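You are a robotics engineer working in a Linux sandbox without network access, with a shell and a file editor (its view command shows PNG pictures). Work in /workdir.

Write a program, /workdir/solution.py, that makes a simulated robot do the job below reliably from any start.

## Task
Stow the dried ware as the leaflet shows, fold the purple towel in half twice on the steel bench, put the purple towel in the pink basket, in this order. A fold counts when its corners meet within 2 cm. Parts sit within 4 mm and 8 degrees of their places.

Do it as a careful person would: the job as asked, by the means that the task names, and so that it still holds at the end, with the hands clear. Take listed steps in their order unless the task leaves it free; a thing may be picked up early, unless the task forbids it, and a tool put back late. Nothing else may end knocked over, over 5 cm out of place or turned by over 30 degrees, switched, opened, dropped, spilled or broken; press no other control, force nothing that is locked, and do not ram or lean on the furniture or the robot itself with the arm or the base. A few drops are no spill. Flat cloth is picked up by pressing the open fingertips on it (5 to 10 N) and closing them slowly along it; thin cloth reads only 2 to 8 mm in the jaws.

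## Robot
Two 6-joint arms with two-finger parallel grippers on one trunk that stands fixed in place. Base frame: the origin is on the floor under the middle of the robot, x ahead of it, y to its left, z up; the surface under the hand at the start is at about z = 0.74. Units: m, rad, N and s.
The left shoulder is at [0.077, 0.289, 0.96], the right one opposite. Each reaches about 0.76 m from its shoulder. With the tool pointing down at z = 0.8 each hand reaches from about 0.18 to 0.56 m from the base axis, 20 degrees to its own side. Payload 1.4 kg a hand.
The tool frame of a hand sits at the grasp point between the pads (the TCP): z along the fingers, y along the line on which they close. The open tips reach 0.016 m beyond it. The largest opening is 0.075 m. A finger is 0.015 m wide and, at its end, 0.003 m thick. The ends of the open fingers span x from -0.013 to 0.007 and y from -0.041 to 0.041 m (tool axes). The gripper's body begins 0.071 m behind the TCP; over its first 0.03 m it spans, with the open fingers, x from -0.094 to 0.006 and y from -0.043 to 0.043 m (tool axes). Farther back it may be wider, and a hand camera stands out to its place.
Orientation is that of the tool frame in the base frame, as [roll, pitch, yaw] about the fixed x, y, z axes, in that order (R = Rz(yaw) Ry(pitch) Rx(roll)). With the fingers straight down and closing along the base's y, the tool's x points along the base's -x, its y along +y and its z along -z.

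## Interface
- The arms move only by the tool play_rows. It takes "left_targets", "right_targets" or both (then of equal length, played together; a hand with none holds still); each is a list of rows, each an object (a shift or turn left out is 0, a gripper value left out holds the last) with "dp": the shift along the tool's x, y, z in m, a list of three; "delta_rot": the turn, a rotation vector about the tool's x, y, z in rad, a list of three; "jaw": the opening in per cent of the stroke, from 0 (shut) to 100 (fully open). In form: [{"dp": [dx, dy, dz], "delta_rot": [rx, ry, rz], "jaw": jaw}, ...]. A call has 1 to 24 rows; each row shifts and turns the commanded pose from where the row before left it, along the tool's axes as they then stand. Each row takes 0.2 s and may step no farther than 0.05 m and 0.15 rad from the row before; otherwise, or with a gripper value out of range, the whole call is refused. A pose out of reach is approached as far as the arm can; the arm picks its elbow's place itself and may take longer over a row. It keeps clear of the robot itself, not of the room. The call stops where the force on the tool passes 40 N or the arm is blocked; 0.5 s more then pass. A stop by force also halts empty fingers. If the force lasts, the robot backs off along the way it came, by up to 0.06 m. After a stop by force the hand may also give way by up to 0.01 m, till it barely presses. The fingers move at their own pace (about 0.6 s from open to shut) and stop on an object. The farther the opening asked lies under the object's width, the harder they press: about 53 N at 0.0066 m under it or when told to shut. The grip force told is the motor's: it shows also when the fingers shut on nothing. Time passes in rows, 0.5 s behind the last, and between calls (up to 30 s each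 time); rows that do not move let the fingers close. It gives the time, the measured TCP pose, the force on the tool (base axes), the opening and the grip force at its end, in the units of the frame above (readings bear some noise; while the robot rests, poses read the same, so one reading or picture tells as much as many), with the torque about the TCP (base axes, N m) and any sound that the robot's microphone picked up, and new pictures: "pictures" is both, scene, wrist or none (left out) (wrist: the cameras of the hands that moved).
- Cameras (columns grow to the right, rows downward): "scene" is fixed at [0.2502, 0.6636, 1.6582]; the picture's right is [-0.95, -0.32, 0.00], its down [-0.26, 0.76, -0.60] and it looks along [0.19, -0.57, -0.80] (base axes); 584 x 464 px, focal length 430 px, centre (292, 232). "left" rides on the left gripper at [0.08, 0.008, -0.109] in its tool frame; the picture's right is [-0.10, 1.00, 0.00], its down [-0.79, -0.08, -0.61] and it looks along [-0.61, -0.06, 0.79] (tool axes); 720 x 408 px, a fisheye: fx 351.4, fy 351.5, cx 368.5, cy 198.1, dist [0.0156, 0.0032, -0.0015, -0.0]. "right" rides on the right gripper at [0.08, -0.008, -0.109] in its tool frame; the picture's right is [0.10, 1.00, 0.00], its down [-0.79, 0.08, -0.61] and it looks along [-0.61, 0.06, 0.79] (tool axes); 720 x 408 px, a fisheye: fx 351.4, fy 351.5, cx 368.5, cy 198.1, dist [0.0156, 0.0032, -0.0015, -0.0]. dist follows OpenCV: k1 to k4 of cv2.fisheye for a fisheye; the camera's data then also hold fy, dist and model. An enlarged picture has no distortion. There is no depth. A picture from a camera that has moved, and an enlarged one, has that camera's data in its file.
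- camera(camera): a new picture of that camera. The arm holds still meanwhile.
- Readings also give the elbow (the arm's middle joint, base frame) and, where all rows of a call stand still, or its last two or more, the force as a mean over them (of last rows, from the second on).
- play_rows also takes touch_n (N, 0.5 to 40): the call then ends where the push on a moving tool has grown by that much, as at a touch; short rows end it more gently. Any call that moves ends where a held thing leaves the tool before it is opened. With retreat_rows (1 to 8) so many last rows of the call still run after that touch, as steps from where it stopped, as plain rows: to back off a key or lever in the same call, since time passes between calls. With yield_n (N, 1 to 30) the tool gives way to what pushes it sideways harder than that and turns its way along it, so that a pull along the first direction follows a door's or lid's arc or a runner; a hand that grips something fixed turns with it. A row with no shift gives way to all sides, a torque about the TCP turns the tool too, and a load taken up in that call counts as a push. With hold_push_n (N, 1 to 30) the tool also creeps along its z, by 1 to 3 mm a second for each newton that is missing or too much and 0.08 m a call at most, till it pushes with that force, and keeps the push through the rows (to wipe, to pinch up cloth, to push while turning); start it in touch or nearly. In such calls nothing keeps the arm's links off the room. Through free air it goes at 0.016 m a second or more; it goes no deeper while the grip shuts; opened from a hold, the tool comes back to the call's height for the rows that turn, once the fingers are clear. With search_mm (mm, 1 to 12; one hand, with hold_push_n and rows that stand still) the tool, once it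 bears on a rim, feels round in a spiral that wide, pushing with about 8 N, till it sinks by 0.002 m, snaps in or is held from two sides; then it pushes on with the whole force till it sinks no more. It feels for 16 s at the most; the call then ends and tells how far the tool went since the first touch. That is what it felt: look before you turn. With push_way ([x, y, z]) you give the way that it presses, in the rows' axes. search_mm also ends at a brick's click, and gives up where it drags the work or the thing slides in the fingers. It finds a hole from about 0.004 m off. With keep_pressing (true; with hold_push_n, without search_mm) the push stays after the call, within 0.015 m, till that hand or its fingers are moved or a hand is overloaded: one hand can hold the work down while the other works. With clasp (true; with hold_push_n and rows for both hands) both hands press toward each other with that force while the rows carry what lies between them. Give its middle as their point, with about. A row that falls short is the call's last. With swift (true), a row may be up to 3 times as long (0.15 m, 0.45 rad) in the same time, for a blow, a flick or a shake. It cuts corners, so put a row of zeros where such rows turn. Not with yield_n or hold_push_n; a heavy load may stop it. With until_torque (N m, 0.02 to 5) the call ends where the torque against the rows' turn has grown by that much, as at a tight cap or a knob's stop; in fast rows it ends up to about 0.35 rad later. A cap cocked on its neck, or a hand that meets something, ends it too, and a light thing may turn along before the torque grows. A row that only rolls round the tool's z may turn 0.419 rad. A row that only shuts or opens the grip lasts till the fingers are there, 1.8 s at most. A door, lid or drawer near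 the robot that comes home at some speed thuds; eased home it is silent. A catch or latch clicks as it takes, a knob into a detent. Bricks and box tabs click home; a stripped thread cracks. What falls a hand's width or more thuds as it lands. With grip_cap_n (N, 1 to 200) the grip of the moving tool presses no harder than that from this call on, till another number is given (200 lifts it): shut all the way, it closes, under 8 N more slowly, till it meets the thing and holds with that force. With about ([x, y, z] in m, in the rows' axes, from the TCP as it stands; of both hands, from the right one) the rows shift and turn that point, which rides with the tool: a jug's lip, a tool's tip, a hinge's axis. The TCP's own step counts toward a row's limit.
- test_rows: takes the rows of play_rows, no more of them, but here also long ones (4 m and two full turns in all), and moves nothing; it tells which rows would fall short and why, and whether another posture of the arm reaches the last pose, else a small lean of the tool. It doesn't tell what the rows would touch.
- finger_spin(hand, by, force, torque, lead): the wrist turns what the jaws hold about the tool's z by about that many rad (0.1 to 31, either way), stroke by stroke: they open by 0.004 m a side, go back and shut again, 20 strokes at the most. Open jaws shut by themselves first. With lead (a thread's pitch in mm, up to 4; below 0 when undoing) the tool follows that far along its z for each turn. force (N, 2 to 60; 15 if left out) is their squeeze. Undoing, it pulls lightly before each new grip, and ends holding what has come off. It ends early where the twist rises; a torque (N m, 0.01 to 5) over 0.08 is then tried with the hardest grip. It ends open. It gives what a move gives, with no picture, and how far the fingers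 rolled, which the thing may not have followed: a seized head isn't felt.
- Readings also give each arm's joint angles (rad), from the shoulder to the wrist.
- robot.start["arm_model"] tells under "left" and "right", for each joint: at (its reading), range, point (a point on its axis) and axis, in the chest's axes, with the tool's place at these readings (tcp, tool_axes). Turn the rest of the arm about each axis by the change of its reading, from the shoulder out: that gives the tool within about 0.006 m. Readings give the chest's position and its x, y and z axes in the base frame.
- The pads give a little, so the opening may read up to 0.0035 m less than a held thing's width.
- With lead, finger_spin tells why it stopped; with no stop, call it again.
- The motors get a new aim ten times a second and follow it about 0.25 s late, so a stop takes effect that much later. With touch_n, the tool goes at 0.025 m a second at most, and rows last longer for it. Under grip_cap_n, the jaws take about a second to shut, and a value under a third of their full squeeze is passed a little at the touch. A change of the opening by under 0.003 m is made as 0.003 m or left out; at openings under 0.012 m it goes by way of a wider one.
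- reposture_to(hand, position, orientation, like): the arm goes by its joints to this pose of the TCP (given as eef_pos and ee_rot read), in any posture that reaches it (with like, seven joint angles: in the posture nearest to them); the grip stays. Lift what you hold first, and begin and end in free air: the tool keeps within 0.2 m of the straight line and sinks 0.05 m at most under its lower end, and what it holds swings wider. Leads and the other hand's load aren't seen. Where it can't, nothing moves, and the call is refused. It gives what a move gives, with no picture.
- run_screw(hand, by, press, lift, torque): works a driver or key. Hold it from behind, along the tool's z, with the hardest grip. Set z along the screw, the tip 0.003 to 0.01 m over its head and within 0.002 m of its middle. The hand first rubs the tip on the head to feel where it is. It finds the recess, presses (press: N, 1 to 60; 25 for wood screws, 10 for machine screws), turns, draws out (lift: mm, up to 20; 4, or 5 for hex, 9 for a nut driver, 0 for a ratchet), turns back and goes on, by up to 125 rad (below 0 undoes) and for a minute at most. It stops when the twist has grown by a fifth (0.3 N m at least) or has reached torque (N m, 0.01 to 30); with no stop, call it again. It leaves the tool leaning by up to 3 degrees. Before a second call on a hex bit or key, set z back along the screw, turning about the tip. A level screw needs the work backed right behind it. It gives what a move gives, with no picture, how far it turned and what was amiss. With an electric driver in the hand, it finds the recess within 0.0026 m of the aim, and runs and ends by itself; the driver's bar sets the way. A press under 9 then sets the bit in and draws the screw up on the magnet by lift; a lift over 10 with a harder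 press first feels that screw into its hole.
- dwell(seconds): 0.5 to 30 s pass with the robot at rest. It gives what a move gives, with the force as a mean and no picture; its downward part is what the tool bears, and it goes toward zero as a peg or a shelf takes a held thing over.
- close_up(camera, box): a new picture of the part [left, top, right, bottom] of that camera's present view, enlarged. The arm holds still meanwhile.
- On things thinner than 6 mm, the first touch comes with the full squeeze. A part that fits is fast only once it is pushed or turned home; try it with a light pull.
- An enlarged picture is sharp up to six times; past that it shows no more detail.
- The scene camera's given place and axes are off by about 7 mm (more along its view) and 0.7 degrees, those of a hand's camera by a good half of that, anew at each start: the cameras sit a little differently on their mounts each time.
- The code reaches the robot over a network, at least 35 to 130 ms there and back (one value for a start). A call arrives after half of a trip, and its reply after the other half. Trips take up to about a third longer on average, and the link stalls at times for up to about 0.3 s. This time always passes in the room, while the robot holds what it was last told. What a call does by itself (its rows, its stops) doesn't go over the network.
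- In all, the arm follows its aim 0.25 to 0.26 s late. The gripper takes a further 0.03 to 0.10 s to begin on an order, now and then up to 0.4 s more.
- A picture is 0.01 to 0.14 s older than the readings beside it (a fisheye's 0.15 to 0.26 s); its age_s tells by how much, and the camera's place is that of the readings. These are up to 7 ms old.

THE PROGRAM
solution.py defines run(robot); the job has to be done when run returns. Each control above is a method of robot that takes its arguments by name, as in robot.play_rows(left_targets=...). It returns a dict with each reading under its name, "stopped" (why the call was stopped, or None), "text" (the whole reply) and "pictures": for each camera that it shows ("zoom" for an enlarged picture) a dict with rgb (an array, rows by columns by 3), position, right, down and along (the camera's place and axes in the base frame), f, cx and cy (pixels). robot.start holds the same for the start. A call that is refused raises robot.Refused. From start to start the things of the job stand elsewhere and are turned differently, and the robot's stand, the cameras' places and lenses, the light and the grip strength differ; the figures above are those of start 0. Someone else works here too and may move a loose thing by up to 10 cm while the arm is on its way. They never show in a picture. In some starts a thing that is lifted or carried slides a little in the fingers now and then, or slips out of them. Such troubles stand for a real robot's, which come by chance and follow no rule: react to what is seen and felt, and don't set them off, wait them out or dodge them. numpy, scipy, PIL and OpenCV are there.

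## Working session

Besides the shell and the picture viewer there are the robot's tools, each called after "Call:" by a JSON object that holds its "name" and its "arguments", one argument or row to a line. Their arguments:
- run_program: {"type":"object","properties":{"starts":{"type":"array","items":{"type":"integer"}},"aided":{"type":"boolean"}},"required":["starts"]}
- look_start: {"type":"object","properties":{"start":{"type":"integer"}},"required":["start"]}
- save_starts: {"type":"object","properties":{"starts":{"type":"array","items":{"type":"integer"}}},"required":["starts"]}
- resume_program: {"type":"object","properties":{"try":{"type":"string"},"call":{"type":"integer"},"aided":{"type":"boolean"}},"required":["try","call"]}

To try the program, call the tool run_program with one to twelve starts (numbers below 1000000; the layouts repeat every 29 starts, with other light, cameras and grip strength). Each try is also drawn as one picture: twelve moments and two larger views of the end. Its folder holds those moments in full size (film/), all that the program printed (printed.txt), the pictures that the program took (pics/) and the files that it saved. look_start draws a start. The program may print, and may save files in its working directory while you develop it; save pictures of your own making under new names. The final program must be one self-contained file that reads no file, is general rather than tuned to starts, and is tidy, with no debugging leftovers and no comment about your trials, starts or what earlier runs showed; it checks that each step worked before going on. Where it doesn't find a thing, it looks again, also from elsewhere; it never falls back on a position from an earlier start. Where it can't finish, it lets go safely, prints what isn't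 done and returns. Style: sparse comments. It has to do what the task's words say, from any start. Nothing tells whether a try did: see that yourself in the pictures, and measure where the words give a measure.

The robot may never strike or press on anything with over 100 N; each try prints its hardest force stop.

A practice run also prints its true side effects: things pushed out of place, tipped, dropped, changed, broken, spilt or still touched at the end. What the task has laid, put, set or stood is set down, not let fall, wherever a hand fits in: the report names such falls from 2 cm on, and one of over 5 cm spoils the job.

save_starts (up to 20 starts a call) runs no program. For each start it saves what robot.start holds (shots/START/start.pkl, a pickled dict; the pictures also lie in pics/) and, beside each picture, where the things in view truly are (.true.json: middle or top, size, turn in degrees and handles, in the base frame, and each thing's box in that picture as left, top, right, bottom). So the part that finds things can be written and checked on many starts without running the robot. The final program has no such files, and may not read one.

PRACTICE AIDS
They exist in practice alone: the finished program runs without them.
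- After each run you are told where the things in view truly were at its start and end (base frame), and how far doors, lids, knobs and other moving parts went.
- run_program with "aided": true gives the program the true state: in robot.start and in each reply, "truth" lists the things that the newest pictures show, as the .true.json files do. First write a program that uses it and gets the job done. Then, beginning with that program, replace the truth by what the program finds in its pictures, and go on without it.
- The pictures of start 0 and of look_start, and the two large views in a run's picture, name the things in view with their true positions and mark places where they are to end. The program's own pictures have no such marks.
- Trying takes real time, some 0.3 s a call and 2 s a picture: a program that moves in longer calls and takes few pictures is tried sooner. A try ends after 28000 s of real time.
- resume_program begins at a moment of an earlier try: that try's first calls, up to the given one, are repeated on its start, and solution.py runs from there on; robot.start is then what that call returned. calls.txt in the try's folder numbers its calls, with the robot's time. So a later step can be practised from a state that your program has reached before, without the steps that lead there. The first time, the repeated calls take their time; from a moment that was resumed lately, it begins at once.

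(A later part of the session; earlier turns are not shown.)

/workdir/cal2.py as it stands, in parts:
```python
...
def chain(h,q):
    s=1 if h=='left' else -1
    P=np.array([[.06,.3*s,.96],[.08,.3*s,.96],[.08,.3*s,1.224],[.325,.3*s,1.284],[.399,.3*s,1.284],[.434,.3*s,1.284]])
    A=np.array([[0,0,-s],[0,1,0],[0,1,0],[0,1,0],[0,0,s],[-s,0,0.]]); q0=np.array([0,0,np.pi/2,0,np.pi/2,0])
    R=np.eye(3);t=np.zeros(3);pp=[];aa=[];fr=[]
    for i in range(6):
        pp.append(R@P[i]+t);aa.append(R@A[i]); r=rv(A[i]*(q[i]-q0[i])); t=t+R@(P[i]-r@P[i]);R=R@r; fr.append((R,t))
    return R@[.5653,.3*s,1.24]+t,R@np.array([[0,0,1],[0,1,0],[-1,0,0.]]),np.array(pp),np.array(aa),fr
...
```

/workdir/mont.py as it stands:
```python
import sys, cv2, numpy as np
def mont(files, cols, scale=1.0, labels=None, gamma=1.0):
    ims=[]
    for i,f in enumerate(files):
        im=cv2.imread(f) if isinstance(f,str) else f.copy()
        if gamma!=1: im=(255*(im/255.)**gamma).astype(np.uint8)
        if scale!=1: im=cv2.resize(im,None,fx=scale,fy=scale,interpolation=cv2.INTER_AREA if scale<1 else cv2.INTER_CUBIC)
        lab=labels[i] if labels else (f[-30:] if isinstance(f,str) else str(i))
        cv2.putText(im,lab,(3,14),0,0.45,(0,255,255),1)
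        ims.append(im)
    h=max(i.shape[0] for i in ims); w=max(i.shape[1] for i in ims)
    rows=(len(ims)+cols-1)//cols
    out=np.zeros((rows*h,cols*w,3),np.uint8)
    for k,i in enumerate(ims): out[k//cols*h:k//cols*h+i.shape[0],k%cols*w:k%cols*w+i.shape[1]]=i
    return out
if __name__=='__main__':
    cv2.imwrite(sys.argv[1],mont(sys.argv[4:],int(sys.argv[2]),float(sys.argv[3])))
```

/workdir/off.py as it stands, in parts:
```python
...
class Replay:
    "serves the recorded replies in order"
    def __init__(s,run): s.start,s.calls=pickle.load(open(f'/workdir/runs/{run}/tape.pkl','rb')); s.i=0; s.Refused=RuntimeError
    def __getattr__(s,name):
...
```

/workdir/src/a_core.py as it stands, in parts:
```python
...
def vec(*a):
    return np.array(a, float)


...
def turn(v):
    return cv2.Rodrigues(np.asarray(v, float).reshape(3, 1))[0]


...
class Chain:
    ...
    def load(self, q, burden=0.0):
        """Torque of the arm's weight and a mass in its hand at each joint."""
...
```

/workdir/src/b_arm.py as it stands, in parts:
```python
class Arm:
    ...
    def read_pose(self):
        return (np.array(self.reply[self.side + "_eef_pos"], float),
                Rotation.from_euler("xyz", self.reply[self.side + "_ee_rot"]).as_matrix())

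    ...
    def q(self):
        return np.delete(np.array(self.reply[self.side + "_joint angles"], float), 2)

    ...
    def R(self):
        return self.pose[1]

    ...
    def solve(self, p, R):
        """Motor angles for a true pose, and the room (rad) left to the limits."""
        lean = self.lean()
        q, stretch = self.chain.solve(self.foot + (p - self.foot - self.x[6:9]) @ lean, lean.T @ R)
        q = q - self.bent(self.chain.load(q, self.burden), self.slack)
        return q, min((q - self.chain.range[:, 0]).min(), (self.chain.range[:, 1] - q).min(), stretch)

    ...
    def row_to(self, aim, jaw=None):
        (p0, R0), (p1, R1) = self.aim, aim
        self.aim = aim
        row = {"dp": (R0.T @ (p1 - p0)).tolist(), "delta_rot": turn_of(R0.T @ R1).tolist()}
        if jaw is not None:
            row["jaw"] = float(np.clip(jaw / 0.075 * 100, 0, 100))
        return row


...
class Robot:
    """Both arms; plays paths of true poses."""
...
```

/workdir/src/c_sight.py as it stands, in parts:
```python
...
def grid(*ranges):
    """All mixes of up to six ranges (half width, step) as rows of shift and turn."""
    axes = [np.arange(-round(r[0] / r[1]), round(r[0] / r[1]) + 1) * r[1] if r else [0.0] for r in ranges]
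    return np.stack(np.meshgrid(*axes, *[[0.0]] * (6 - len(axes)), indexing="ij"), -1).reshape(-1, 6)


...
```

View /workdir/runs/010_start0/film.png

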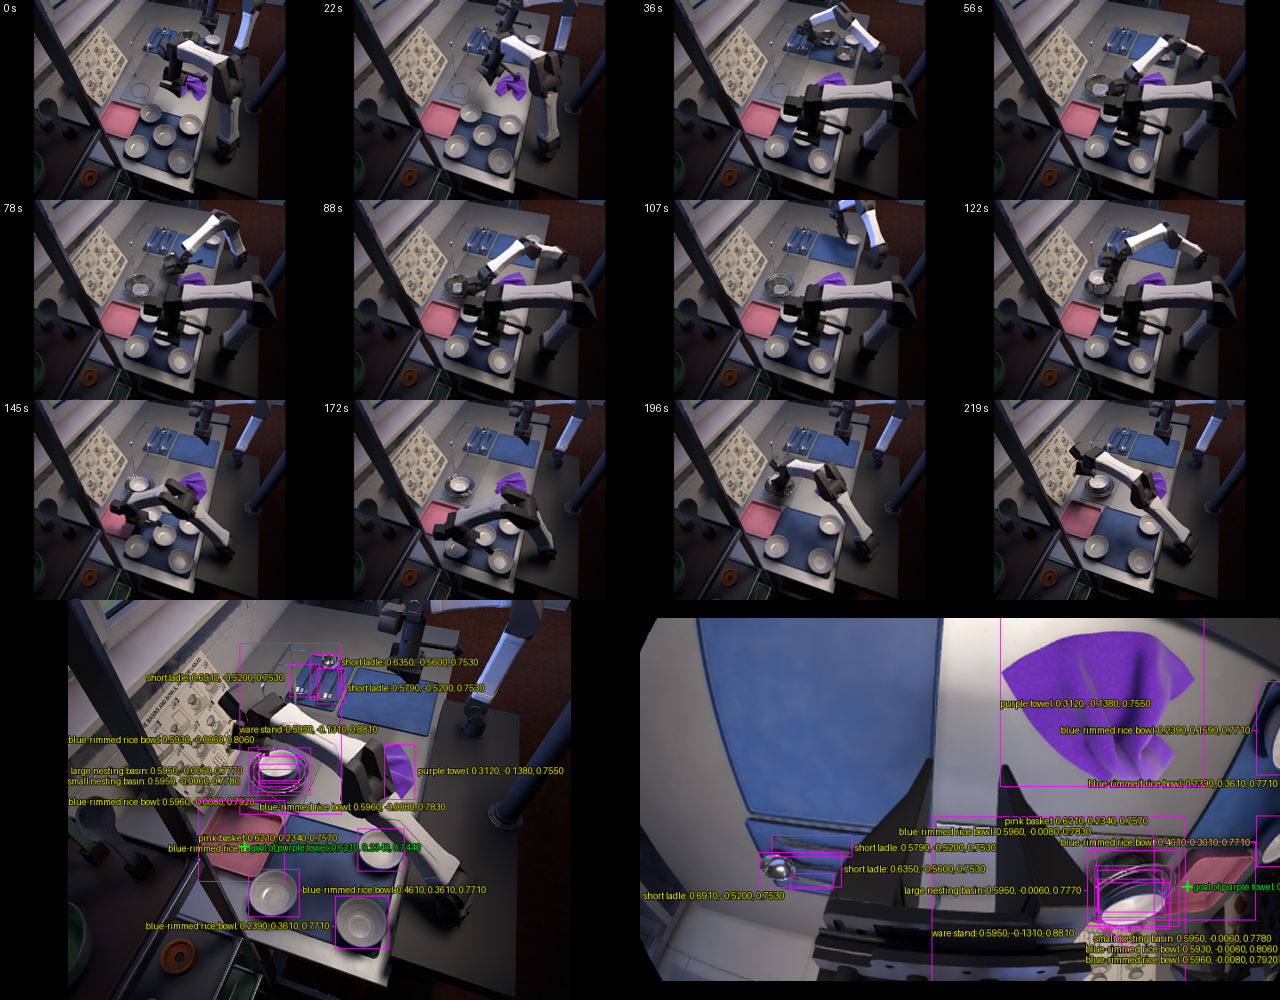

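```bash
cd /workdir && grep -v "err \[\|miss\|expect" runs/010_start7/log.txt | cut -c1-160 | sed 's/np.float64//' | sed -n 6,200p; echo; grep -v "err \[\|miss\|expect" runs/010_start1/log.txt | cut -c1-160 | sed -n 6,200p
```

```text
   TRUE [([-245.0, 265.5, 31.0], 0)]
plan large basin (70, 1, 0)
   moved 0.0008040866766627153
   TRUE [([-170.0, -576.5, 58.0], 3)]
   in hand 0.90 0.51 [ -3.2 -30.3  93.5] tilt 3.3 [ 2.3  1.8 -1.6]
   put 0.0 84
   marks ['bowl', 'tray', 'stand'] [-0.   -0.02 -0.02 -0.02  0.04 -0.02]
   TRUE [([0.0, -1.5, 104.0], 1)]
   in hand 0.54 0.54 [ -6.1 -31.9  98.7] tilt 1.2 [ 1.  -0.5  0.4]
   TRUE [([-4.0, -2.5, 44.0], 2)]
   est [0.0002 0.0006 0.0131]
   TRUE [([-4.0, -2.5, 38.0], 2)]
   est [ 0.0007 -0.0002  0.0071]
   TRUE [([-4.0, -2.5, 38.0], 1)]
   TRUE [([-4.0, -2.5, 38.0], 1)]
   placed ((0.734375), 0.6666666666666666) [-2.6336 -1.1877  8.6889] [-0.0618 -0.1894  0.    ]
plan small basin (50, 1, 0)
   moved 0.0002642219761586946
   TRUE [([-328.0, -440.5, 59.0], 4)]
   in hand 0.70 0.56 [  0.3 -23.6  80. ] tilt 3.9 [ 2.   2.5 -2.3]
   put 0.0 102
   marks ['bowl', 'tray', 'stand', 'large basin'] [ 0.01 -0.06 -0.01  0.02 -0.03  0.04]
   TRUE [([1.0, -2.5, 107.0], 2)]
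   in hand 0.65 0.57 [ -0.1 -23.5  80. ] tilt 1.0 [-0.4 -0.7  0.6]
   TRUE [([2.0, -1.5, 54.0], 2)]
   est [ 0.0012 -0.0005  0.0292]
   TRUE [([2.0, -1.5, 47.0], 2)]
   est [0.0009 0.0008 0.0212]
   TRUE [([3.0, -3.5, 42.0], 1)]
   TRUE [([-1.0, 2.5, 40.0], 1)]
   placed ((0.6615384615384615), 0.6770833333333334) [-3.8792  2.182  15.5912] [-0.1272  0.8053  0.    ]
plan bowl (30, 1, 0)
   moved 0.0006707624023070449
   TRUE [([-351.0, -615.5, 57.0], 2)]
   in hand 0.81 0.77 [ -3.2 -35.8  72.3] tilt 2.7 [ 2.6  0.8 -0.3]
   put 0.0 144
   marks ['bowl', 'bowl', 'bowl', 'tray'] [ 0.07 -0.03 -0.02 -0.07  0.07 -0.04]
   TRUE [([-1.0, -0.5, 106.0], 1)]
   in hand 0.89 0.75 [ -3.2 -35.6  72.1] tilt 0.4 [-0.4 -0.2  0.1]
   TRUE [([0.0, -2.5, 50.0], 2)]
   est [-0.0019 -0.0013  0.0239]
   TRUE [([1.0, -2.5, 45.0], 1)]
   est [-0.0014 -0.0017  0.0174]
   TRUE [([3.0, -2.5, 45.0], 1)]
   TRUE [([3.0, -2.5, 45.0], 1)]
   placed ((1.0), 0.9166666666666666) [ 1.5786 -1.6994 18.7993] [0.7173 0.6023 0.    ]
plan bowl (170, -1, 0)
   moved 0.0005740775937125483
   TRUE [([-137.0, 161.5, 57.0], 3)]
   in hand 1.00 0.75 [-2.2 37.  71.7] tilt 3.1 [-1.1  2.7  1.1]
   put 0.1300215648795721 324
   marks ['bowl', 'tray', 'tray', 'stand', 'bowl'] [ 0.06 -0.02 -0.08 -0.24  0.05 -0.03]
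   TRUE [([0.0, -0.5, 112.0], 0)]
   in hand 1.00 0.75 [-2.1 36.7 71.8] tilt 0.6 [ 0.6 -0.  -0. ]
   TRUE [([3.0, -0.5, 64.0], 0)]
   est [ 0.0023 -0.0021  0.0381]
   TRUE [([3.0, 0.5, 61.0], 0)]
   est [ 0.0019 -0.0009  0.0333]
   TRUE [([4.0, -2.5, 57.0], 3)]
   TRUE [([4.0, -2.5, 57.0], 3)]
   placed ((0.8205128205128205), 0.8125) [ 4.0336  0.0786 30.8739] [-0.6599 -0.2159  0.    ]
plan bowl (250, -1, 0)
   moved 0.0006955229879971022
   TRUE [([-240.0, 263.5, 57.0], 4)]
   in hand 0.86 0.75 [-1.4 35.5 70.8] tilt 4.6 [-2.4  3.6  1.4]
   put 0.27236462044525 246
   marks ['bowl', 'tray', 'tray', 'stand', 'bowl'] [ 0.01 -0.01 -0.04 -0.12 -0.    0.  ]
   TRUE [([3.0, 3.5, 124.0], 1)]
   in hand 0.89 0.75 [-1.5 35.4 70.9] tilt 0.9 [ 0.9  0.  -0. ]
   TRUE [([6.0, -3.5, 74.0], 1)]
   est [ 0.0051 -0.0035  0.0464]
   TRUE [([7.0, -2.5, 73.0], 0)]
   est [ 0.0065 -0.0015  0.0433]
   TRUE [([8.0, -3.5, 70.0], 2)]
   TRUE [([7.0, -3.5, 69.0], 3)]
   placed ((0.7368421052631579), 0.7916666666666666) [ 7.6487 -1.2486 41.8568] [-1.1519 -0.5629 -0.    ]
plan bowl (170, -1, 0)
   moved 0.0001947430769783175
   TRUE [([-140.0, 364.5, 57.0], 2)]
   in hand 1.00 0.75 [-3.4 36.8 72.3] tilt 1.8 [-0.5  1.6  0.6]
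   put 0.24799153901409954 324
   marks ['bowl', 'tray', 'tray', 'stand', 'bowl'] [ 0.03 -0.03 -0.07 -0.16 -0.07 -0.05]
   TRUE [([4.0, 0.5, 134.0], 0)]
   in hand 1.00 0.75 [-3.4 36.5 72.5] tilt 0.6 [ 0.6 -0.1 -0.1]
   TRUE [([8.0, -1.5, 89.0], 0)]
   est [ 0.0089 -0.0022  0.0624]
   TRUE [([8.0, -2.5, 83.0], 0)]
   est [ 0.0084 -0.002   0.055 ]
   TRUE [([8.0, -3.5, 80.0], 2)]
   TRUE [([8.0, -3.5, 80.0], 2)]
   placed ((0.6585365853658537), 0.8541666666666666) [ 8.3116 -2.1119 53.6574] [-0.5276  0.0072 -0.    ]
plan bowl (190, -1, 0)
   moved 0.0002723674251242508
   TRUE [([-356.0, 164.5, 31.0], 0)]
   in hand 0.89 0.77 [  9.7  -6.5 164.7] tilt 2.7 [1.6 2.1 0.8]
   put 9.0 0
   marks ['tray', 'stand', 'large basin', 'small basin', 'bowl'] [0.13 0.01 0.01 0.02 0.08 0.12]
   TRUE [([8.0, -3.5, 80.0], 2)]
   in hand 0.31 0.60 [ 48.4   7.8 159.5] tilt 24.8 [-20.8 -12.1   0.2]

   TRUE [([-245.0, 266.5, 31.0], 0)]
plan large basin (80, 1, 0)
   moved 0.0027167261572378283
   TRUE [([-169.0, -574.5, 59.0], 3)]
   in hand 0.92 0.51 [ -0.3 -29.9  92. ] tilt 3.2 [ 0.8  2.3 -2. ]
   put 0.0 102
   marks ['tray', 'stand'] [ 0.   -0.03 -0.01 -0.01  0.01  0.02]
   TRUE [([-5.0, -1.5, 103.0], 0)]
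   in hand 0.73 0.53 [ -2.2 -30.1  94.6] tilt 1.0 [ 0.5 -0.7  0.5]
   TRUE [([-5.0, -2.5, 39.0], 1)]
   est [-0.0008 -0.0019  0.0097]
   TRUE [([-2.0, -1.5, 38.0], 1)]
   est [ 0.0013 -0.0014  0.0064]
   TRUE [([-2.0, -1.5, 37.0], 1)]
   TRUE [([-3.0, -1.5, 38.0], 1)]
   placed (np.float64(0.6065573770491803), 0.6354166666666666) [2.3463 1.1672 5.8269] [-0.0876 -0.7735 -0.    ]
plan small basin (70, 1, 0)
   moved 0.0007652131063755985
   TRUE [([-325.0, -437.5, 56.0], 2)]
   in hand 0.71 0.58 [ -5.  -22.7  84.7] tilt 1.1 [ 0.5  0.7 -0.7]
   put 0.0 114
   marks ['tray', 'stand', 'large basin'] [ 0.11 -0.02  0.   -0.01 -0.04  0.04]
   TRUE [([-3.0, -2.5, 105.0], 1)]
   in hand 0.58 0.59 [ -3.1 -21.9  82.2] tilt 0.5 [ 0.3  0.3 -0.3]
   TRUE [([1.0, -3.5, 47.0], 1)]
   est [-0.0008 -0.0011  0.0212]
   TRUE [([3.0, -3.5, 46.0], 2)]
   est [ 0.0019 -0.0012  0.0193]
   TRUE [([5.0, -1.5, 42.0], 1)]
   TRUE [([-2.0, -5.5, 39.0], 2)]
   placed (np.float64(0.6617647058823529), 0.7083333333333334) [-2.0741 -2.2561  9.7857] [-0.5308  1.1887 -0.    ]
plan bowl (120, -1, 0)
   moved 0.0002478620094856881
   TRUE [([-361.0, -609.5, 58.0], 4)]
   in hand 0.88 0.69 [-0.5 35.3 67.3] tilt 4.9 [-1.6  4.4  1.6]
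   put 9.0 0
```

```bash
cd /workdir && tail -14 runs/010_start7/log.txt | cut -c1-200; tail -12 runs/010_start7/calls.txt | cut -c1-200; python3 - <<'E'
import pickle
s,c=pickle.load(open('runs/010_start7/tape.pkl','rb'))
for n,k,r in c[-12:-3]:
    if n=='play_rows': print(n,len(k.get('left_targets',[])),r['text'][:330].replace('\n',' | '))
for t in c[-1][2]['truth'][:4]: print(t)
E
```

```text
plan bowl (190, -1, 0)
   moved 0.0002723674251242508
 236.6 at grasp l [0.176  0.0966 0.8753] err [-4.7  0.2 14.1] [-0.  -0.   0.6] F [ 0.4 -0.2  1.1] gap 0.032 0.2 
   miss [ -3.3289  30.3796 -70.8153]
 239.5 closed l [0.1764 0.097  0.8746] err [ 0.3  0.7 -0.6] [ 0.3 -0.1 -0. ] F [-1.3  0.5 -0.5] gap 0.0 38.2 
   expect [  4.1457   5.9631 144.1851]
 241.3 lifted l [0.1769 0.0959 0.9036] err [ 0.8 -0.5 -1.3] [ 0.3 -0.1  0.1] F [-0.6 -0.4 -1.1] gap 0.0 38.4 
   TRUE [([-356.0, 164.5, 31.0], 0)]
   in hand 0.89 0.77 [  9.7  -6.5 164.7] tilt 2.7 [1.6 2.1 0.8]
   put 9.0 0
 247.4 hover l [ 0.5405 -0.0775  1.0154] err [-1.1 -3.1  1.4] [ 0.   0.2 -0.2] F [ 1.5 -1.9  2.1] gap 0.0 38.0 
   marks ['tray', 'stand', 'large basin', 'small basin', 'bowl'] [0.13 0.01 0.01 0.02 0.08 0.12]
   TRUE [([8.0, -3.5, 80.0], 2)]
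   in hand 0.31 0.60 [ 48.4   7.8 159.5] tilt 24.8 [-20.8 -12.1   0.2]
164 233.1 s play_rows
165 233.2 s camera
166 234.7 s play_rows
167 235.6 s play_rows
168 236.6 s play_rows
169 237.4 s play_rows
170 238.5 s play_rows
171 239.5 s play_rows
172 241.3 s play_rows
173 241.4 s camera
174 247.4 s play_rows
175 247.5 s camera
play_rows 16 time_s: 233.1 | left_eef_pos: [0.1771, 0.092, 0.8806] | left_ee_rot: [2.763, 0.044, 1.793] | left_force: [0.2, -3.1, -0.2] | left_ft_torque: [-0.01, -0.03, -0.04] | left_finger_gap: 0.032 | left_grip_force: 0.0 | left_joint angles: [1.323, 0.061, 0.0, 2.211, 0.813, 1.95, -0.028] | left_elbow: [0.0692, 0.2649, 1.2229] | left hand out of reach, app
play_rows 5 time_s: 234.7 | left_eef_pos: [0.1764, 0.0919, 0.8803] | left_ee_rot: [2.761, 0.044, 1.792] | left_force: [-0.3, 1.1, 0.1] | left_ft_torque: [-0.01, -0.03, -0.03] | left_finger_gap: 0.032 | left_grip_force: 0.1 | left_joint angles: [1.325, 0.063, 0.0, 2.213, 0.813, 1.95, -0.024] | left_elbow: [0.069, 0.2639, 1.2231] | left hand out of reach, appr
play_rows 8 time_s: 235.6 | left_eef_pos: [0.1764, 0.092, 0.8803] | left_ee_rot: [2.761, 0.042, 1.793] | left_force: [0.2, 0.6, 0.7] | left_ft_torque: [0.03, 0.05, -0.02] | left_finger_gap: 0.032 | left_grip_force: 0.1 | left_joint angles: [1.325, 0.063, 0.0, 2.213, 0.813, 1.95, -0.024] | left_elbow: [0.069, 0.2639, 1.2231] | left hand out of reach, approach
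play_rows 4 time_s: 236.6 | left_eef_pos: [0.1799, 0.0934, 0.8739] | left_ee_rot: [2.761, 0.044, 1.803] | left_force: [0.4, -0.2, 1.1] | left_ft_torque: [0.02, 0.07, -0.01] | left_finger_gap: 0.032 | left_grip_force: 0.2 | left_joint angles: [1.311, 0.075, 0.0, 2.229, 0.784, 1.95, -0.03] | left_elbow: [0.07, 0.2621, 1.2229] | left hand out of reach, approach
play_rows 9 time_s: 237.4 | left_eef_pos: [0.1799, 0.0934, 0.8738] | left_ee_rot: [2.761, 0.044, 1.803] | left_force: [-0.4, 0.3, 0.7] | left_ft_torque: [0.0, 0.02, 0.04] | left_finger_gap: 0.032 | left_grip_force: 0.0 | left_joint angles: [1.311, 0.075, 0.0, 2.229, 0.784, 1.95, -0.03] | left_elbow: [0.07, 0.2621, 1.2229] | left hand out of reach, approached
play_rows 2 time_s: 238.5 | left_eef_pos: [0.1798, 0.0938, 0.8729] | left_ee_rot: [2.758, 0.038, 1.803] | left_force: [-0.5, 1.0, 0.7] | left_mean force: [-0.36, 1.18, 0.26] | left_ft_torque: [0.03, -0.03, 0.0] | left_finger_gap: 0.0122 | left_grip_force: 0.0 | left_joint angles: [1.311, 0.08, 0.0, 2.229, 0.784, 1.953, -0.03] | left_elbow: [0.0711, 0.26, 1.2
play_rows 1 time_s: 239.5 | left_eef_pos: [0.1798, 0.0938, 0.873] | left_ee_rot: [2.76, 0.038, 1.803] | left_force: [-1.3, 0.5, -0.5] | left_mean force: [-0.47, 0.14, 0.15] | left_ft_torque: [0.01, 0.02, 0.01] | left_finger_gap: 0.0 | left_grip_force: 38.2 | left_joint angles: [1.311, 0.079, 0.0, 2.229, 0.784, 1.953, -0.03] | left_elbow: [0.0699, 0.2599, 1.2
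play_rows 6 time_s: 241.3 | left_eef_pos: [0.1809, 0.0927, 0.9025] | left_ee_rot: [2.758, 0.04, 1.803] | left_force: [-0.6, -0.4, -1.1] | left_mean force: [-0.21, -0.32, -1.07] | left_ft_torque: [-0.05, -0.03, -0.02] | left_finger_gap: 0.0 | left_grip_force: 38.4 | left_joint angles: [1.309, 0.033, 0.0, 2.15, 0.908, 1.953, -0.031] | left_elbow: [0.067, 0.271
{'name': 'ware stand', 'centre': [0.595, -0.18, 0.881], 'size': [0.445, 0.196, 0.283], 'yaw': -90.0, 'tilt': 0, 'foot_top_z': [0.74, 1.023]}
{'name': 'large nesting basin', 'centre': [0.593, -0.055, 0.777], 'size': [0.184, 0.184, 0.058], 'yaw': 2.0, 'tilt': 0, 'foot_top_z': [0.747, 0.807]}
{'name': 'small nesting basin', 'centre': [0.598, -0.056, 0.779], 'size': [0.156, 0.156, 0.052], 'yaw': 15.0, 'tilt': 1, 'foot_top_z': [0.752, 0.806]}
{'name': 'blue-rimmed rice bowl', 'centre': [0.603, -0.06, 0.808], 'size': [0.122, 0.122, 0.053], 'yaw': 148.0, 'tilt': 2, 'foot_top_z': [0.779, 0.836]}
```

```bash
cd /workdir && python3 - <<'E'
import pickle
s,c=pickle.load(open('runs/010_start7/tape.pkl','rb'))
n,k,r=c[-12]
print(r['text'][300:900]); print([k for k in r])
print(s['arm_model']['left']['range'])
E
ls runs/010_start7/pics | head -80 | tr '\n' ' '
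```

```text
9]
left hand out of reach, approached as far as the arm can: row 12 (row 12: the arm would meet the robot's body; short by 0.015 m and 0.035 rad)
right_eef_pos: [0.2664, -0.3334, 0.9688]
right_ee_rot: [-3.127, 0.061, 3.11]
right_force: [1.2, -0.4, -0.4]
right_ft_torque: [-0.01, 0.02, 0.01]
right_finger_gap: 0.0317
right_grip_force: 0.0
right_joint angles: [-0.134, -0.129, 0.0, 1.983, 1.227, 1.578, -0.101]
right_elbow: [0.0459, -0.298, 1.2221]
left joints allow a turn about the tool's z of: [2.094, -2.094]
chest position: [0.0001, -0.0001, 0.9601]
chest axes: [[1.0, 0.0, 0.0], [0.0, 1.0, 0.0], 
['stopped', 'text', 'time_s', 'left_eef_pos', 'left_ee_rot', 'left_force', 'left_ft_torque', 'left_finger_gap', 'left_grip_force', 'left_joint angles', 'left_elbow', 'left hand out of reach, approached as far as the arm can', 'right_eef_pos', 'right_ee_rot', 'right_force', 'right_ft_torque', 'right_finger_gap', 'right_grip_force', 'right_joint angles', 'right_elbow', "left joints allow a turn about the tool's z of", 'chest position', 'chest axes', 'truth', 'pictures']
[[-2.58309, 3.01942], [-1.53589, 2.05949], [0.0, 0.0], [0.03491, 3.05433], [-1.53589, 1.53589], [0.03491, 3.10669], [-2.05949, 2.05949]]
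000_left.json 000_left.png 000_right.json 000_right.png 000_scene.json 000_scene.png 002_left.json 002_left.png 003_right.json 003_right.png 006_left.json 006_left.png 007_right.json 007_right.png 010_left.json 010_left.png 011_right.json 011_right.png 013_left.json 013_left.png 014_right.json 014_right.png 017_left.json 017_left.png 018_right.json 018_right.png 022_right.json 022_right.png 030_right.json 030_right.png 034_right.json 034_right.png 039_right.json 039_right.png 041_right.json 041_right.png 044_right.json 044_right.png 047_right.json 047_right.png 050_right.json 050_right.png 059_right.json 059_right.png 063_right.json 063_right.png 070_right.json 070_right.png 072_right.json 072_right.png 075_right.json 075_right.png 078_right.json 078_right.png 081_right.json 081_right.png 090_right.json 090_right.png 094_right.json 094_right.png 101_right.json 101_right.png 103_right.json 103_right.png 105_right.json 105_right.png 109_right.json 109_right.png 113_left.json 113_left.png 121_left.json 121_left.png 123_left.json 123_left.png 130_left.json 130_left.png 132_left.json 132_left.png 134_left.json 134_left.png 
```

```bash
cd /workdir && cat off.py && cat > t7.py <<'E'
from off import *
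import pickle,sys
rows=[]
for run in sys.argv[1:]:
    s,calls=pickle.load(open(f'runs/{run}/tape.pkl','rb'))
    class F: start=s
    b=Robot(F)
    for n,k,r in calls:
        if n!='play_rows': continue
        for a in b.arms:
            t=k.get(a.side+'_targets')
            if not t: continue
            q0=a.q.copy(); p,R=a.aim; qs=[a.chain.solve(p,R)[0]]
            for row in t:
                p=p+R@vec(*row.get('dp',(0,0,0))); R=R@turn(row.get('delta_rot',(0,0,0))); qs.append(a.chain.solve(p,R)[0])
            a.aim=p,R; a.reply=r
            if r['stopped'] or 'out of reach' in r['text']: a.aim=a.read_pose(); continue
            qs=np.array(qs); qm=a.chain.solve(*a.read_pose())[0]
            rest=sum(1 for x in t[::-1] if not x)
            mv=[i for i,x in enumerate(t) if 'dp' in x]
            if not mv: continue
            last=qs[mv[-1]+1]-qs[max(0,mv[-1]-1)]
            rows.append(np.r_[qs[-1]-qm, last, qm-q0, a.chain.load(qm), rest, r[a.side+'_grip_force']>20, a.sign, len(mv)])
D=np.array(rows); print(D.shape)
import matplotlib; matplotlib.use('Agg'); import matplotlib.pyplot as plt
f,ax=plt.subplots(2,3,figsize=(14,8))
for j in range(6):
    A=ax.flat[j]; A.scatter(np.arcsinh(np.degrees(D[:,6+j])*5),np.degrees(D[:,j]),c=D[:,25],s=8+10*(D[:,24]>=3),cmap='coolwarm'); A.grid(); A.set_title('j%d'%j); A.set_ylim(-1.3,1.3)
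plt.tight_layout(); plt.savefig('v/fric.png',dpi=80)
E
python3 t7.py 010_start0 010_start7 010_start1
```

```text
import glob
for f in sorted(glob.glob('/workdir/src/[a-h]_*.py')): exec(compile(open(f).read(),f,'exec'))
import pickle,sys,json,os,time
from mont import mont
np.set_printoptions(precision=4,suppress=True,linewidth=200)
class Fake:
    def __init__(s,n): s.start=pickle.load(open(f'/workdir/shots/{n}/start.pkl','rb')) if isinstance(n,int) else n
def truth(n):
    T={}
    for f in glob.glob(f'/workdir/shots/{n%29}/**/*.true.json',recursive=True):
        t=json.load(open(f))
        for o in (t if isinstance(t,list) else t['things']): T[(o['name'],tuple(o.get('centre',o.get('top'))))]=o
    return list(T.values())
def stand_xy(n): return vec(*[t for t in truth(n) if 'stand' in t['name']][0]['centre'][:2],0)
def true_things(n):
    S=stand_xy(n); o=[]
    for k,ps in ((BOWL,[(-245,391),(-356,492),(-356,290),(-134,492),(-134,290),(-355,-487)]),(LARGE_BASIN,[(-173,-451)]),(SMALL_BASIN,[(-330,-314)]),(TRAY,[(-245,391),(-245,-389)])):
        for p in ps: o.append(Thing(k,S+at(vec(*p)/1000,k.foot),spread=vec(4e-4,4e-4,2e-4,1e-5,1e-5,1e-5)))
    return o
def rect(cam,o,e1,e2,w,h,res,grid=0.02,gamma=0.7):
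    "image of the plane o+e1*s+e2*t; s right, t down"
    s,t=np.meshgrid((np.arange(int(w/res))+.5)*res,(np.arange(int(h/res))+.5)*res)
    P=vec(*o)+s[...,None]*vec(*e1)+t[...,None]*vec(*e2); u=cam.project(P)
    im=sample(cam.rgb,u)[...,::-1]*cam.sees(u)[...,None]; im=np.ascontiguousarray((255*(im/255.)**gamma).astype(np.uint8))
    if grid:
        for a in np.arange(0,w,grid):
            for c in np.arange(0,h,grid): cv2.circle(im,(int(a/res),int(c/res)),1,(0,255,255) if abs(a/grid%5)>.01 or abs(c/grid%5)>.01 else (0,0,255),-1)
    return im
def draw(cam,P,col=(0,255,0),im=None,r=1,gamma=0.7,k=1):
    if im is None:
        im=np.ascontiguousarray((255*(cam.rgb[...,::-1]/255.)**gamma).astype(np.uint8))
        if k!=1: im=cv2.resize(im,None,fx=k,fy=k,interpolation=cv2.INTER_CUBIC)
    U=np.atleast_2d(P); U=cam.project(U) if U.shape[-1]==3 else U
    for u in U.reshape(-1,2)*k:
        if np.all(np.abs(u)<5000): cv2.circle(im,(int((u[0]-.5)*16),int((u[1]-.5)*16)),int(r*16),col,-1,cv2.LINE_AA,4)
    return im
def show(v,things=None,k=1,r=.8):
    im=draw(v,np.zeros((0,2)),k=k)
    for t in (v.marks if things is None else things):
        draw(v,v.edges(t,t.outline)[0],(0,0,255),im,r,k=k)
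        if t in v.marks: draw(v,v.marks[t][1],(0,255,0),im,r,k=k)
    return im
def old_views(start):
    "views of run 005, with the old calibration"
    out,st=pickle.load(open(f'/workdir/runs/005_start{start}/cal.pkl','rb')); b=Robot(Fake(st)); C=pickle.load(open('/workdir/cals.pkl','rb')); V=[]
    for a in b.arms: c=C[(start,a.side)]; a.x=np.r_[c[:9],0,0,c[9:]]
    for h,rep in out:
        a=getattr(b,h); cam=Camera(rep['pictures'][h]); R=cam.R@a.mount[1].T; q=a.chain.solve(cam.p-R@a.mount[0],R)[0]
        a.reply=dict(st); a.reply[h+'_joint angles']=np.insert(q,2,0); V.append(View(rep['pictures'][h],a))
    return b,V
class Replay:
    "serves the recorded replies in order"
    def __init__(s,run): s.start,s.calls=pickle.load(open(f'/workdir/runs/{run}/tape.pkl','rb')); s.i=0; s.Refused=RuntimeError
    def __getattr__(s,name):
        def f(**k):
            while s.calls[s.i][0]!=name: s.i+=1
            s.i+=1; return s.calls[s.i-1][2]
        return f
def tape_views(run,b=None):
    r=Replay(run); b=b or Robot(r); V=[]
    for i,(name,k,rep) in enumerate(r.calls):
        if 'left_eef_pos' in rep: b.take(rep)
        if name in('camera','close_up') and k['camera']!='scene':
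            v=View(next(iter(rep['pictures'].values())),getattr(b,k['camera'])); v.truth=rep.get('truth'); v.call=i; v.reply=b.reply; V.append(v)
    return b,V
(230, 28)Traceback (most recent call last):
  File "/workdir/t7.py", line 25, in <module>
    import matplotlib; matplotlib.use('Agg'); import matplotlib.pyplot as plt
    ^^^^^^^^^^^^^^^^^
ModuleNotFoundError: No module named 'matplotlib'
```

```bash
cd /workdir && python3 - <<'E'
s=open('t7.py').read()
s=s[:s.index('import matplotlib')]+'''
for j in range(6):
    e=np.degrees(D[:,j]); last=np.degrees(D[:,6+j]); net=np.degrees(D[:,12+j]); out=[]
    for name,m in (('+',(last>.3)&(net>.2)),('-',(last<-.3)&(net<-.2))):
        for h in (0,1):
            k=m&(D[:,25]==h)
            if k.sum(): out.append('%s%s n%d %.2f+-%.2f'%(name,'H'*h,k.sum(),np.median(e[k]),1.48*np.median(np.abs(e[k]-np.median(e[k])))))
    k=np.abs(net)<.03
    print(j,' | '.join(out),'| stuck',k.sum(),np.percentile(e[k],[5,50,95]).round(2) if k.any() else '', 'corr load %.2f'%np.corrcoef(e,D[:,18+j]+1e-9*np.random.rand(len(e)))[0,1])
'''
open('t7.py','w').write(s)
E
for r in 0 7 1; do python3 t7.py 010_start$r; done
```

```text
(86, 28)
0 + n14 0.01+-0.10 | +H n7 -0.00+-0.21 | - n15 0.01+-0.19 | -H n3 -0.10+-0.04 | stuck 7 [-0.23 -0.12  0.04] corr load -0.03
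1 + n20 0.29+-0.17 | +H n16 0.07+-0.34 | - n19 -0.15+-0.17 | -H n7 -0.26+-0.14 | stuck 3 [-0.3  -0.16 -0.  ] corr load -0.10
2 + n27 -0.23+-0.29 | +H n10 -0.10+-0.45 | - n14 -0.27+-0.26 | -H n18 -0.18+-0.24 | stuck 2 [0.09 0.24 0.39] corr load 0.27
3 + n18 0.30+-0.33 | +H n10 0.27+-0.93 | - n16 -0.10+-0.44 | -H n18 -0.82+-0.81 | stuck 2 [-0.53 -0.26  0.  ] corr load -0.47
4 + n6 0.43+-0.08 | +H n3 -0.12+-0.01 | - n7 -0.30+-0.08 | -H n6 0.22+-0.43 | stuck 16 [-0.23  0.36  0.78] corr load -0.70
5 + n18 0.29+-0.11 | +H n3 0.25+-0.02 | - n15 -0.19+-0.26 | -H n7 -0.72+-0.22 | stuck 14 [-0.66 -0.06  0.23] corr load -0.43
(100, 28)
0 + n12 0.07+-0.05 | +H n5 0.17+-0.12 | - n17 0.12+-0.19 | -H n1 -0.21+-0.00 | stuck 14 [-0.09  0.03  0.2 ] corr load 0.11
1 + n21 0.19+-0.22 | +H n20 0.39+-0.28 | - n20 -0.07+-0.20 | -H n8 -0.29+-0.26 | stuck 4 [0.11 0.22 0.66] corr load 0.17
2 + n30 -0.06+-0.29 | +H n16 -0.35+-0.68 | - n13 -0.48+-0.51 | -H n22 -0.34+-0.59 | stuck 0  corr load -0.12
3 + n23 0.54+-0.28 | +H n15 0.14+-0.57 | - n22 -0.07+-0.20 | -H n22 -0.39+-0.68 | stuck 2 [-0.21 -0.17 -0.13] corr load -0.39
4 + n5 0.29+-0.03 | +H n3 0.77+-0.16 | - n5 -0.40+-0.19 | -H n4 0.51+-0.25 | stuck 22 [-0.3   0.18  0.91] corr load -0.58
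5 + n13 0.38+-0.18 | +H n2 -0.01+-0.21 | - n18 -0.12+-0.24 | -H n8 -0.33+-0.26 | stuck 9 [-0.19  0.1   0.25] corr load 0.17
(44, 28)
0 + n5 0.15+-0.14 | +H n2 0.12+-0.08 | - n14 -0.02+-0.14 | stuck 3 [-0.01 -0.01  0.09] corr load -0.22
1 + n11 -0.00+-0.12 | +H n9 -0.17+-0.30 | - n12 -0.13+-0.17 | -H n5 -0.41+-0.09 | stuck 2 [-0.2  -0.13 -0.05] corr load -0.19
2 + n19 0.08+-0.22 | +H n4 0.46+-0.33 | - n5 0.13+-0.43 | -H n8 0.08+-0.25 | stuck 0  corr load 0.07
3 + n7 0.41+-0.59 | +H n5 -0.12+-0.82 | - n13 -0.23+-0.14 | -H n7 -0.75+-0.66 | stuck 0  corr load -0.18
4 + n6 0.30+-0.04 | - n5 -0.17+-0.06 | -H n4 0.23+-0.16 | stuck 7 [-0.12  0.12  0.61] corr load -0.65
5 + n8 0.41+-0.14 | +H n1 0.26+-0.00 | - n11 -0.26+-0.16 | -H n4 -0.57+-0.05 | stuck 3 [0.06 0.13 0.29] corr load 0.05
```

```bash
cd /workdir && cat mont.py | head -20; python3 mont.py v/m.png 2 0.9 runs/010_start7/pics/{063,070,072,075,078,081}_right.png
```

```text
import sys, cv2, numpy as np
def mont(files, cols, scale=1.0, labels=None, gamma=1.0):
    ims=[]
    for i,f in enumerate(files):
        im=cv2.imread(f) if isinstance(f,str) else f.copy()
        if gamma!=1: im=(255*(im/255.)**gamma).astype(np.uint8)
        if scale!=1: im=cv2.resize(im,None,fx=scale,fy=scale,interpolation=cv2.INTER_AREA if scale<1 else cv2.INTER_CUBIC)
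        lab=labels[i] if labels else (f[-30:] if isinstance(f,str) else str(i))
        cv2.putText(im,lab,(3,14),0,0.45,(0,255,255),1)
        ims.append(im)
    h=max(i.shape[0] for i in ims); w=max(i.shape[1] for i in ims)
    rows=(len(ims)+cols-1)//cols
    out=np.zeros((rows*h,cols*w,3),np.uint8)
    for k,i in enumerate(ims): out[k//cols*h:k//cols*h+i.shape[0],k%cols*w:k%cols*w+i.shape[1]]=i
    return out
if __name__=='__main__':
    cv2.imwrite(sys.argv[1],mont(sys.argv[4:],int(sys.argv[2]),float(sys.argv[3])))
```

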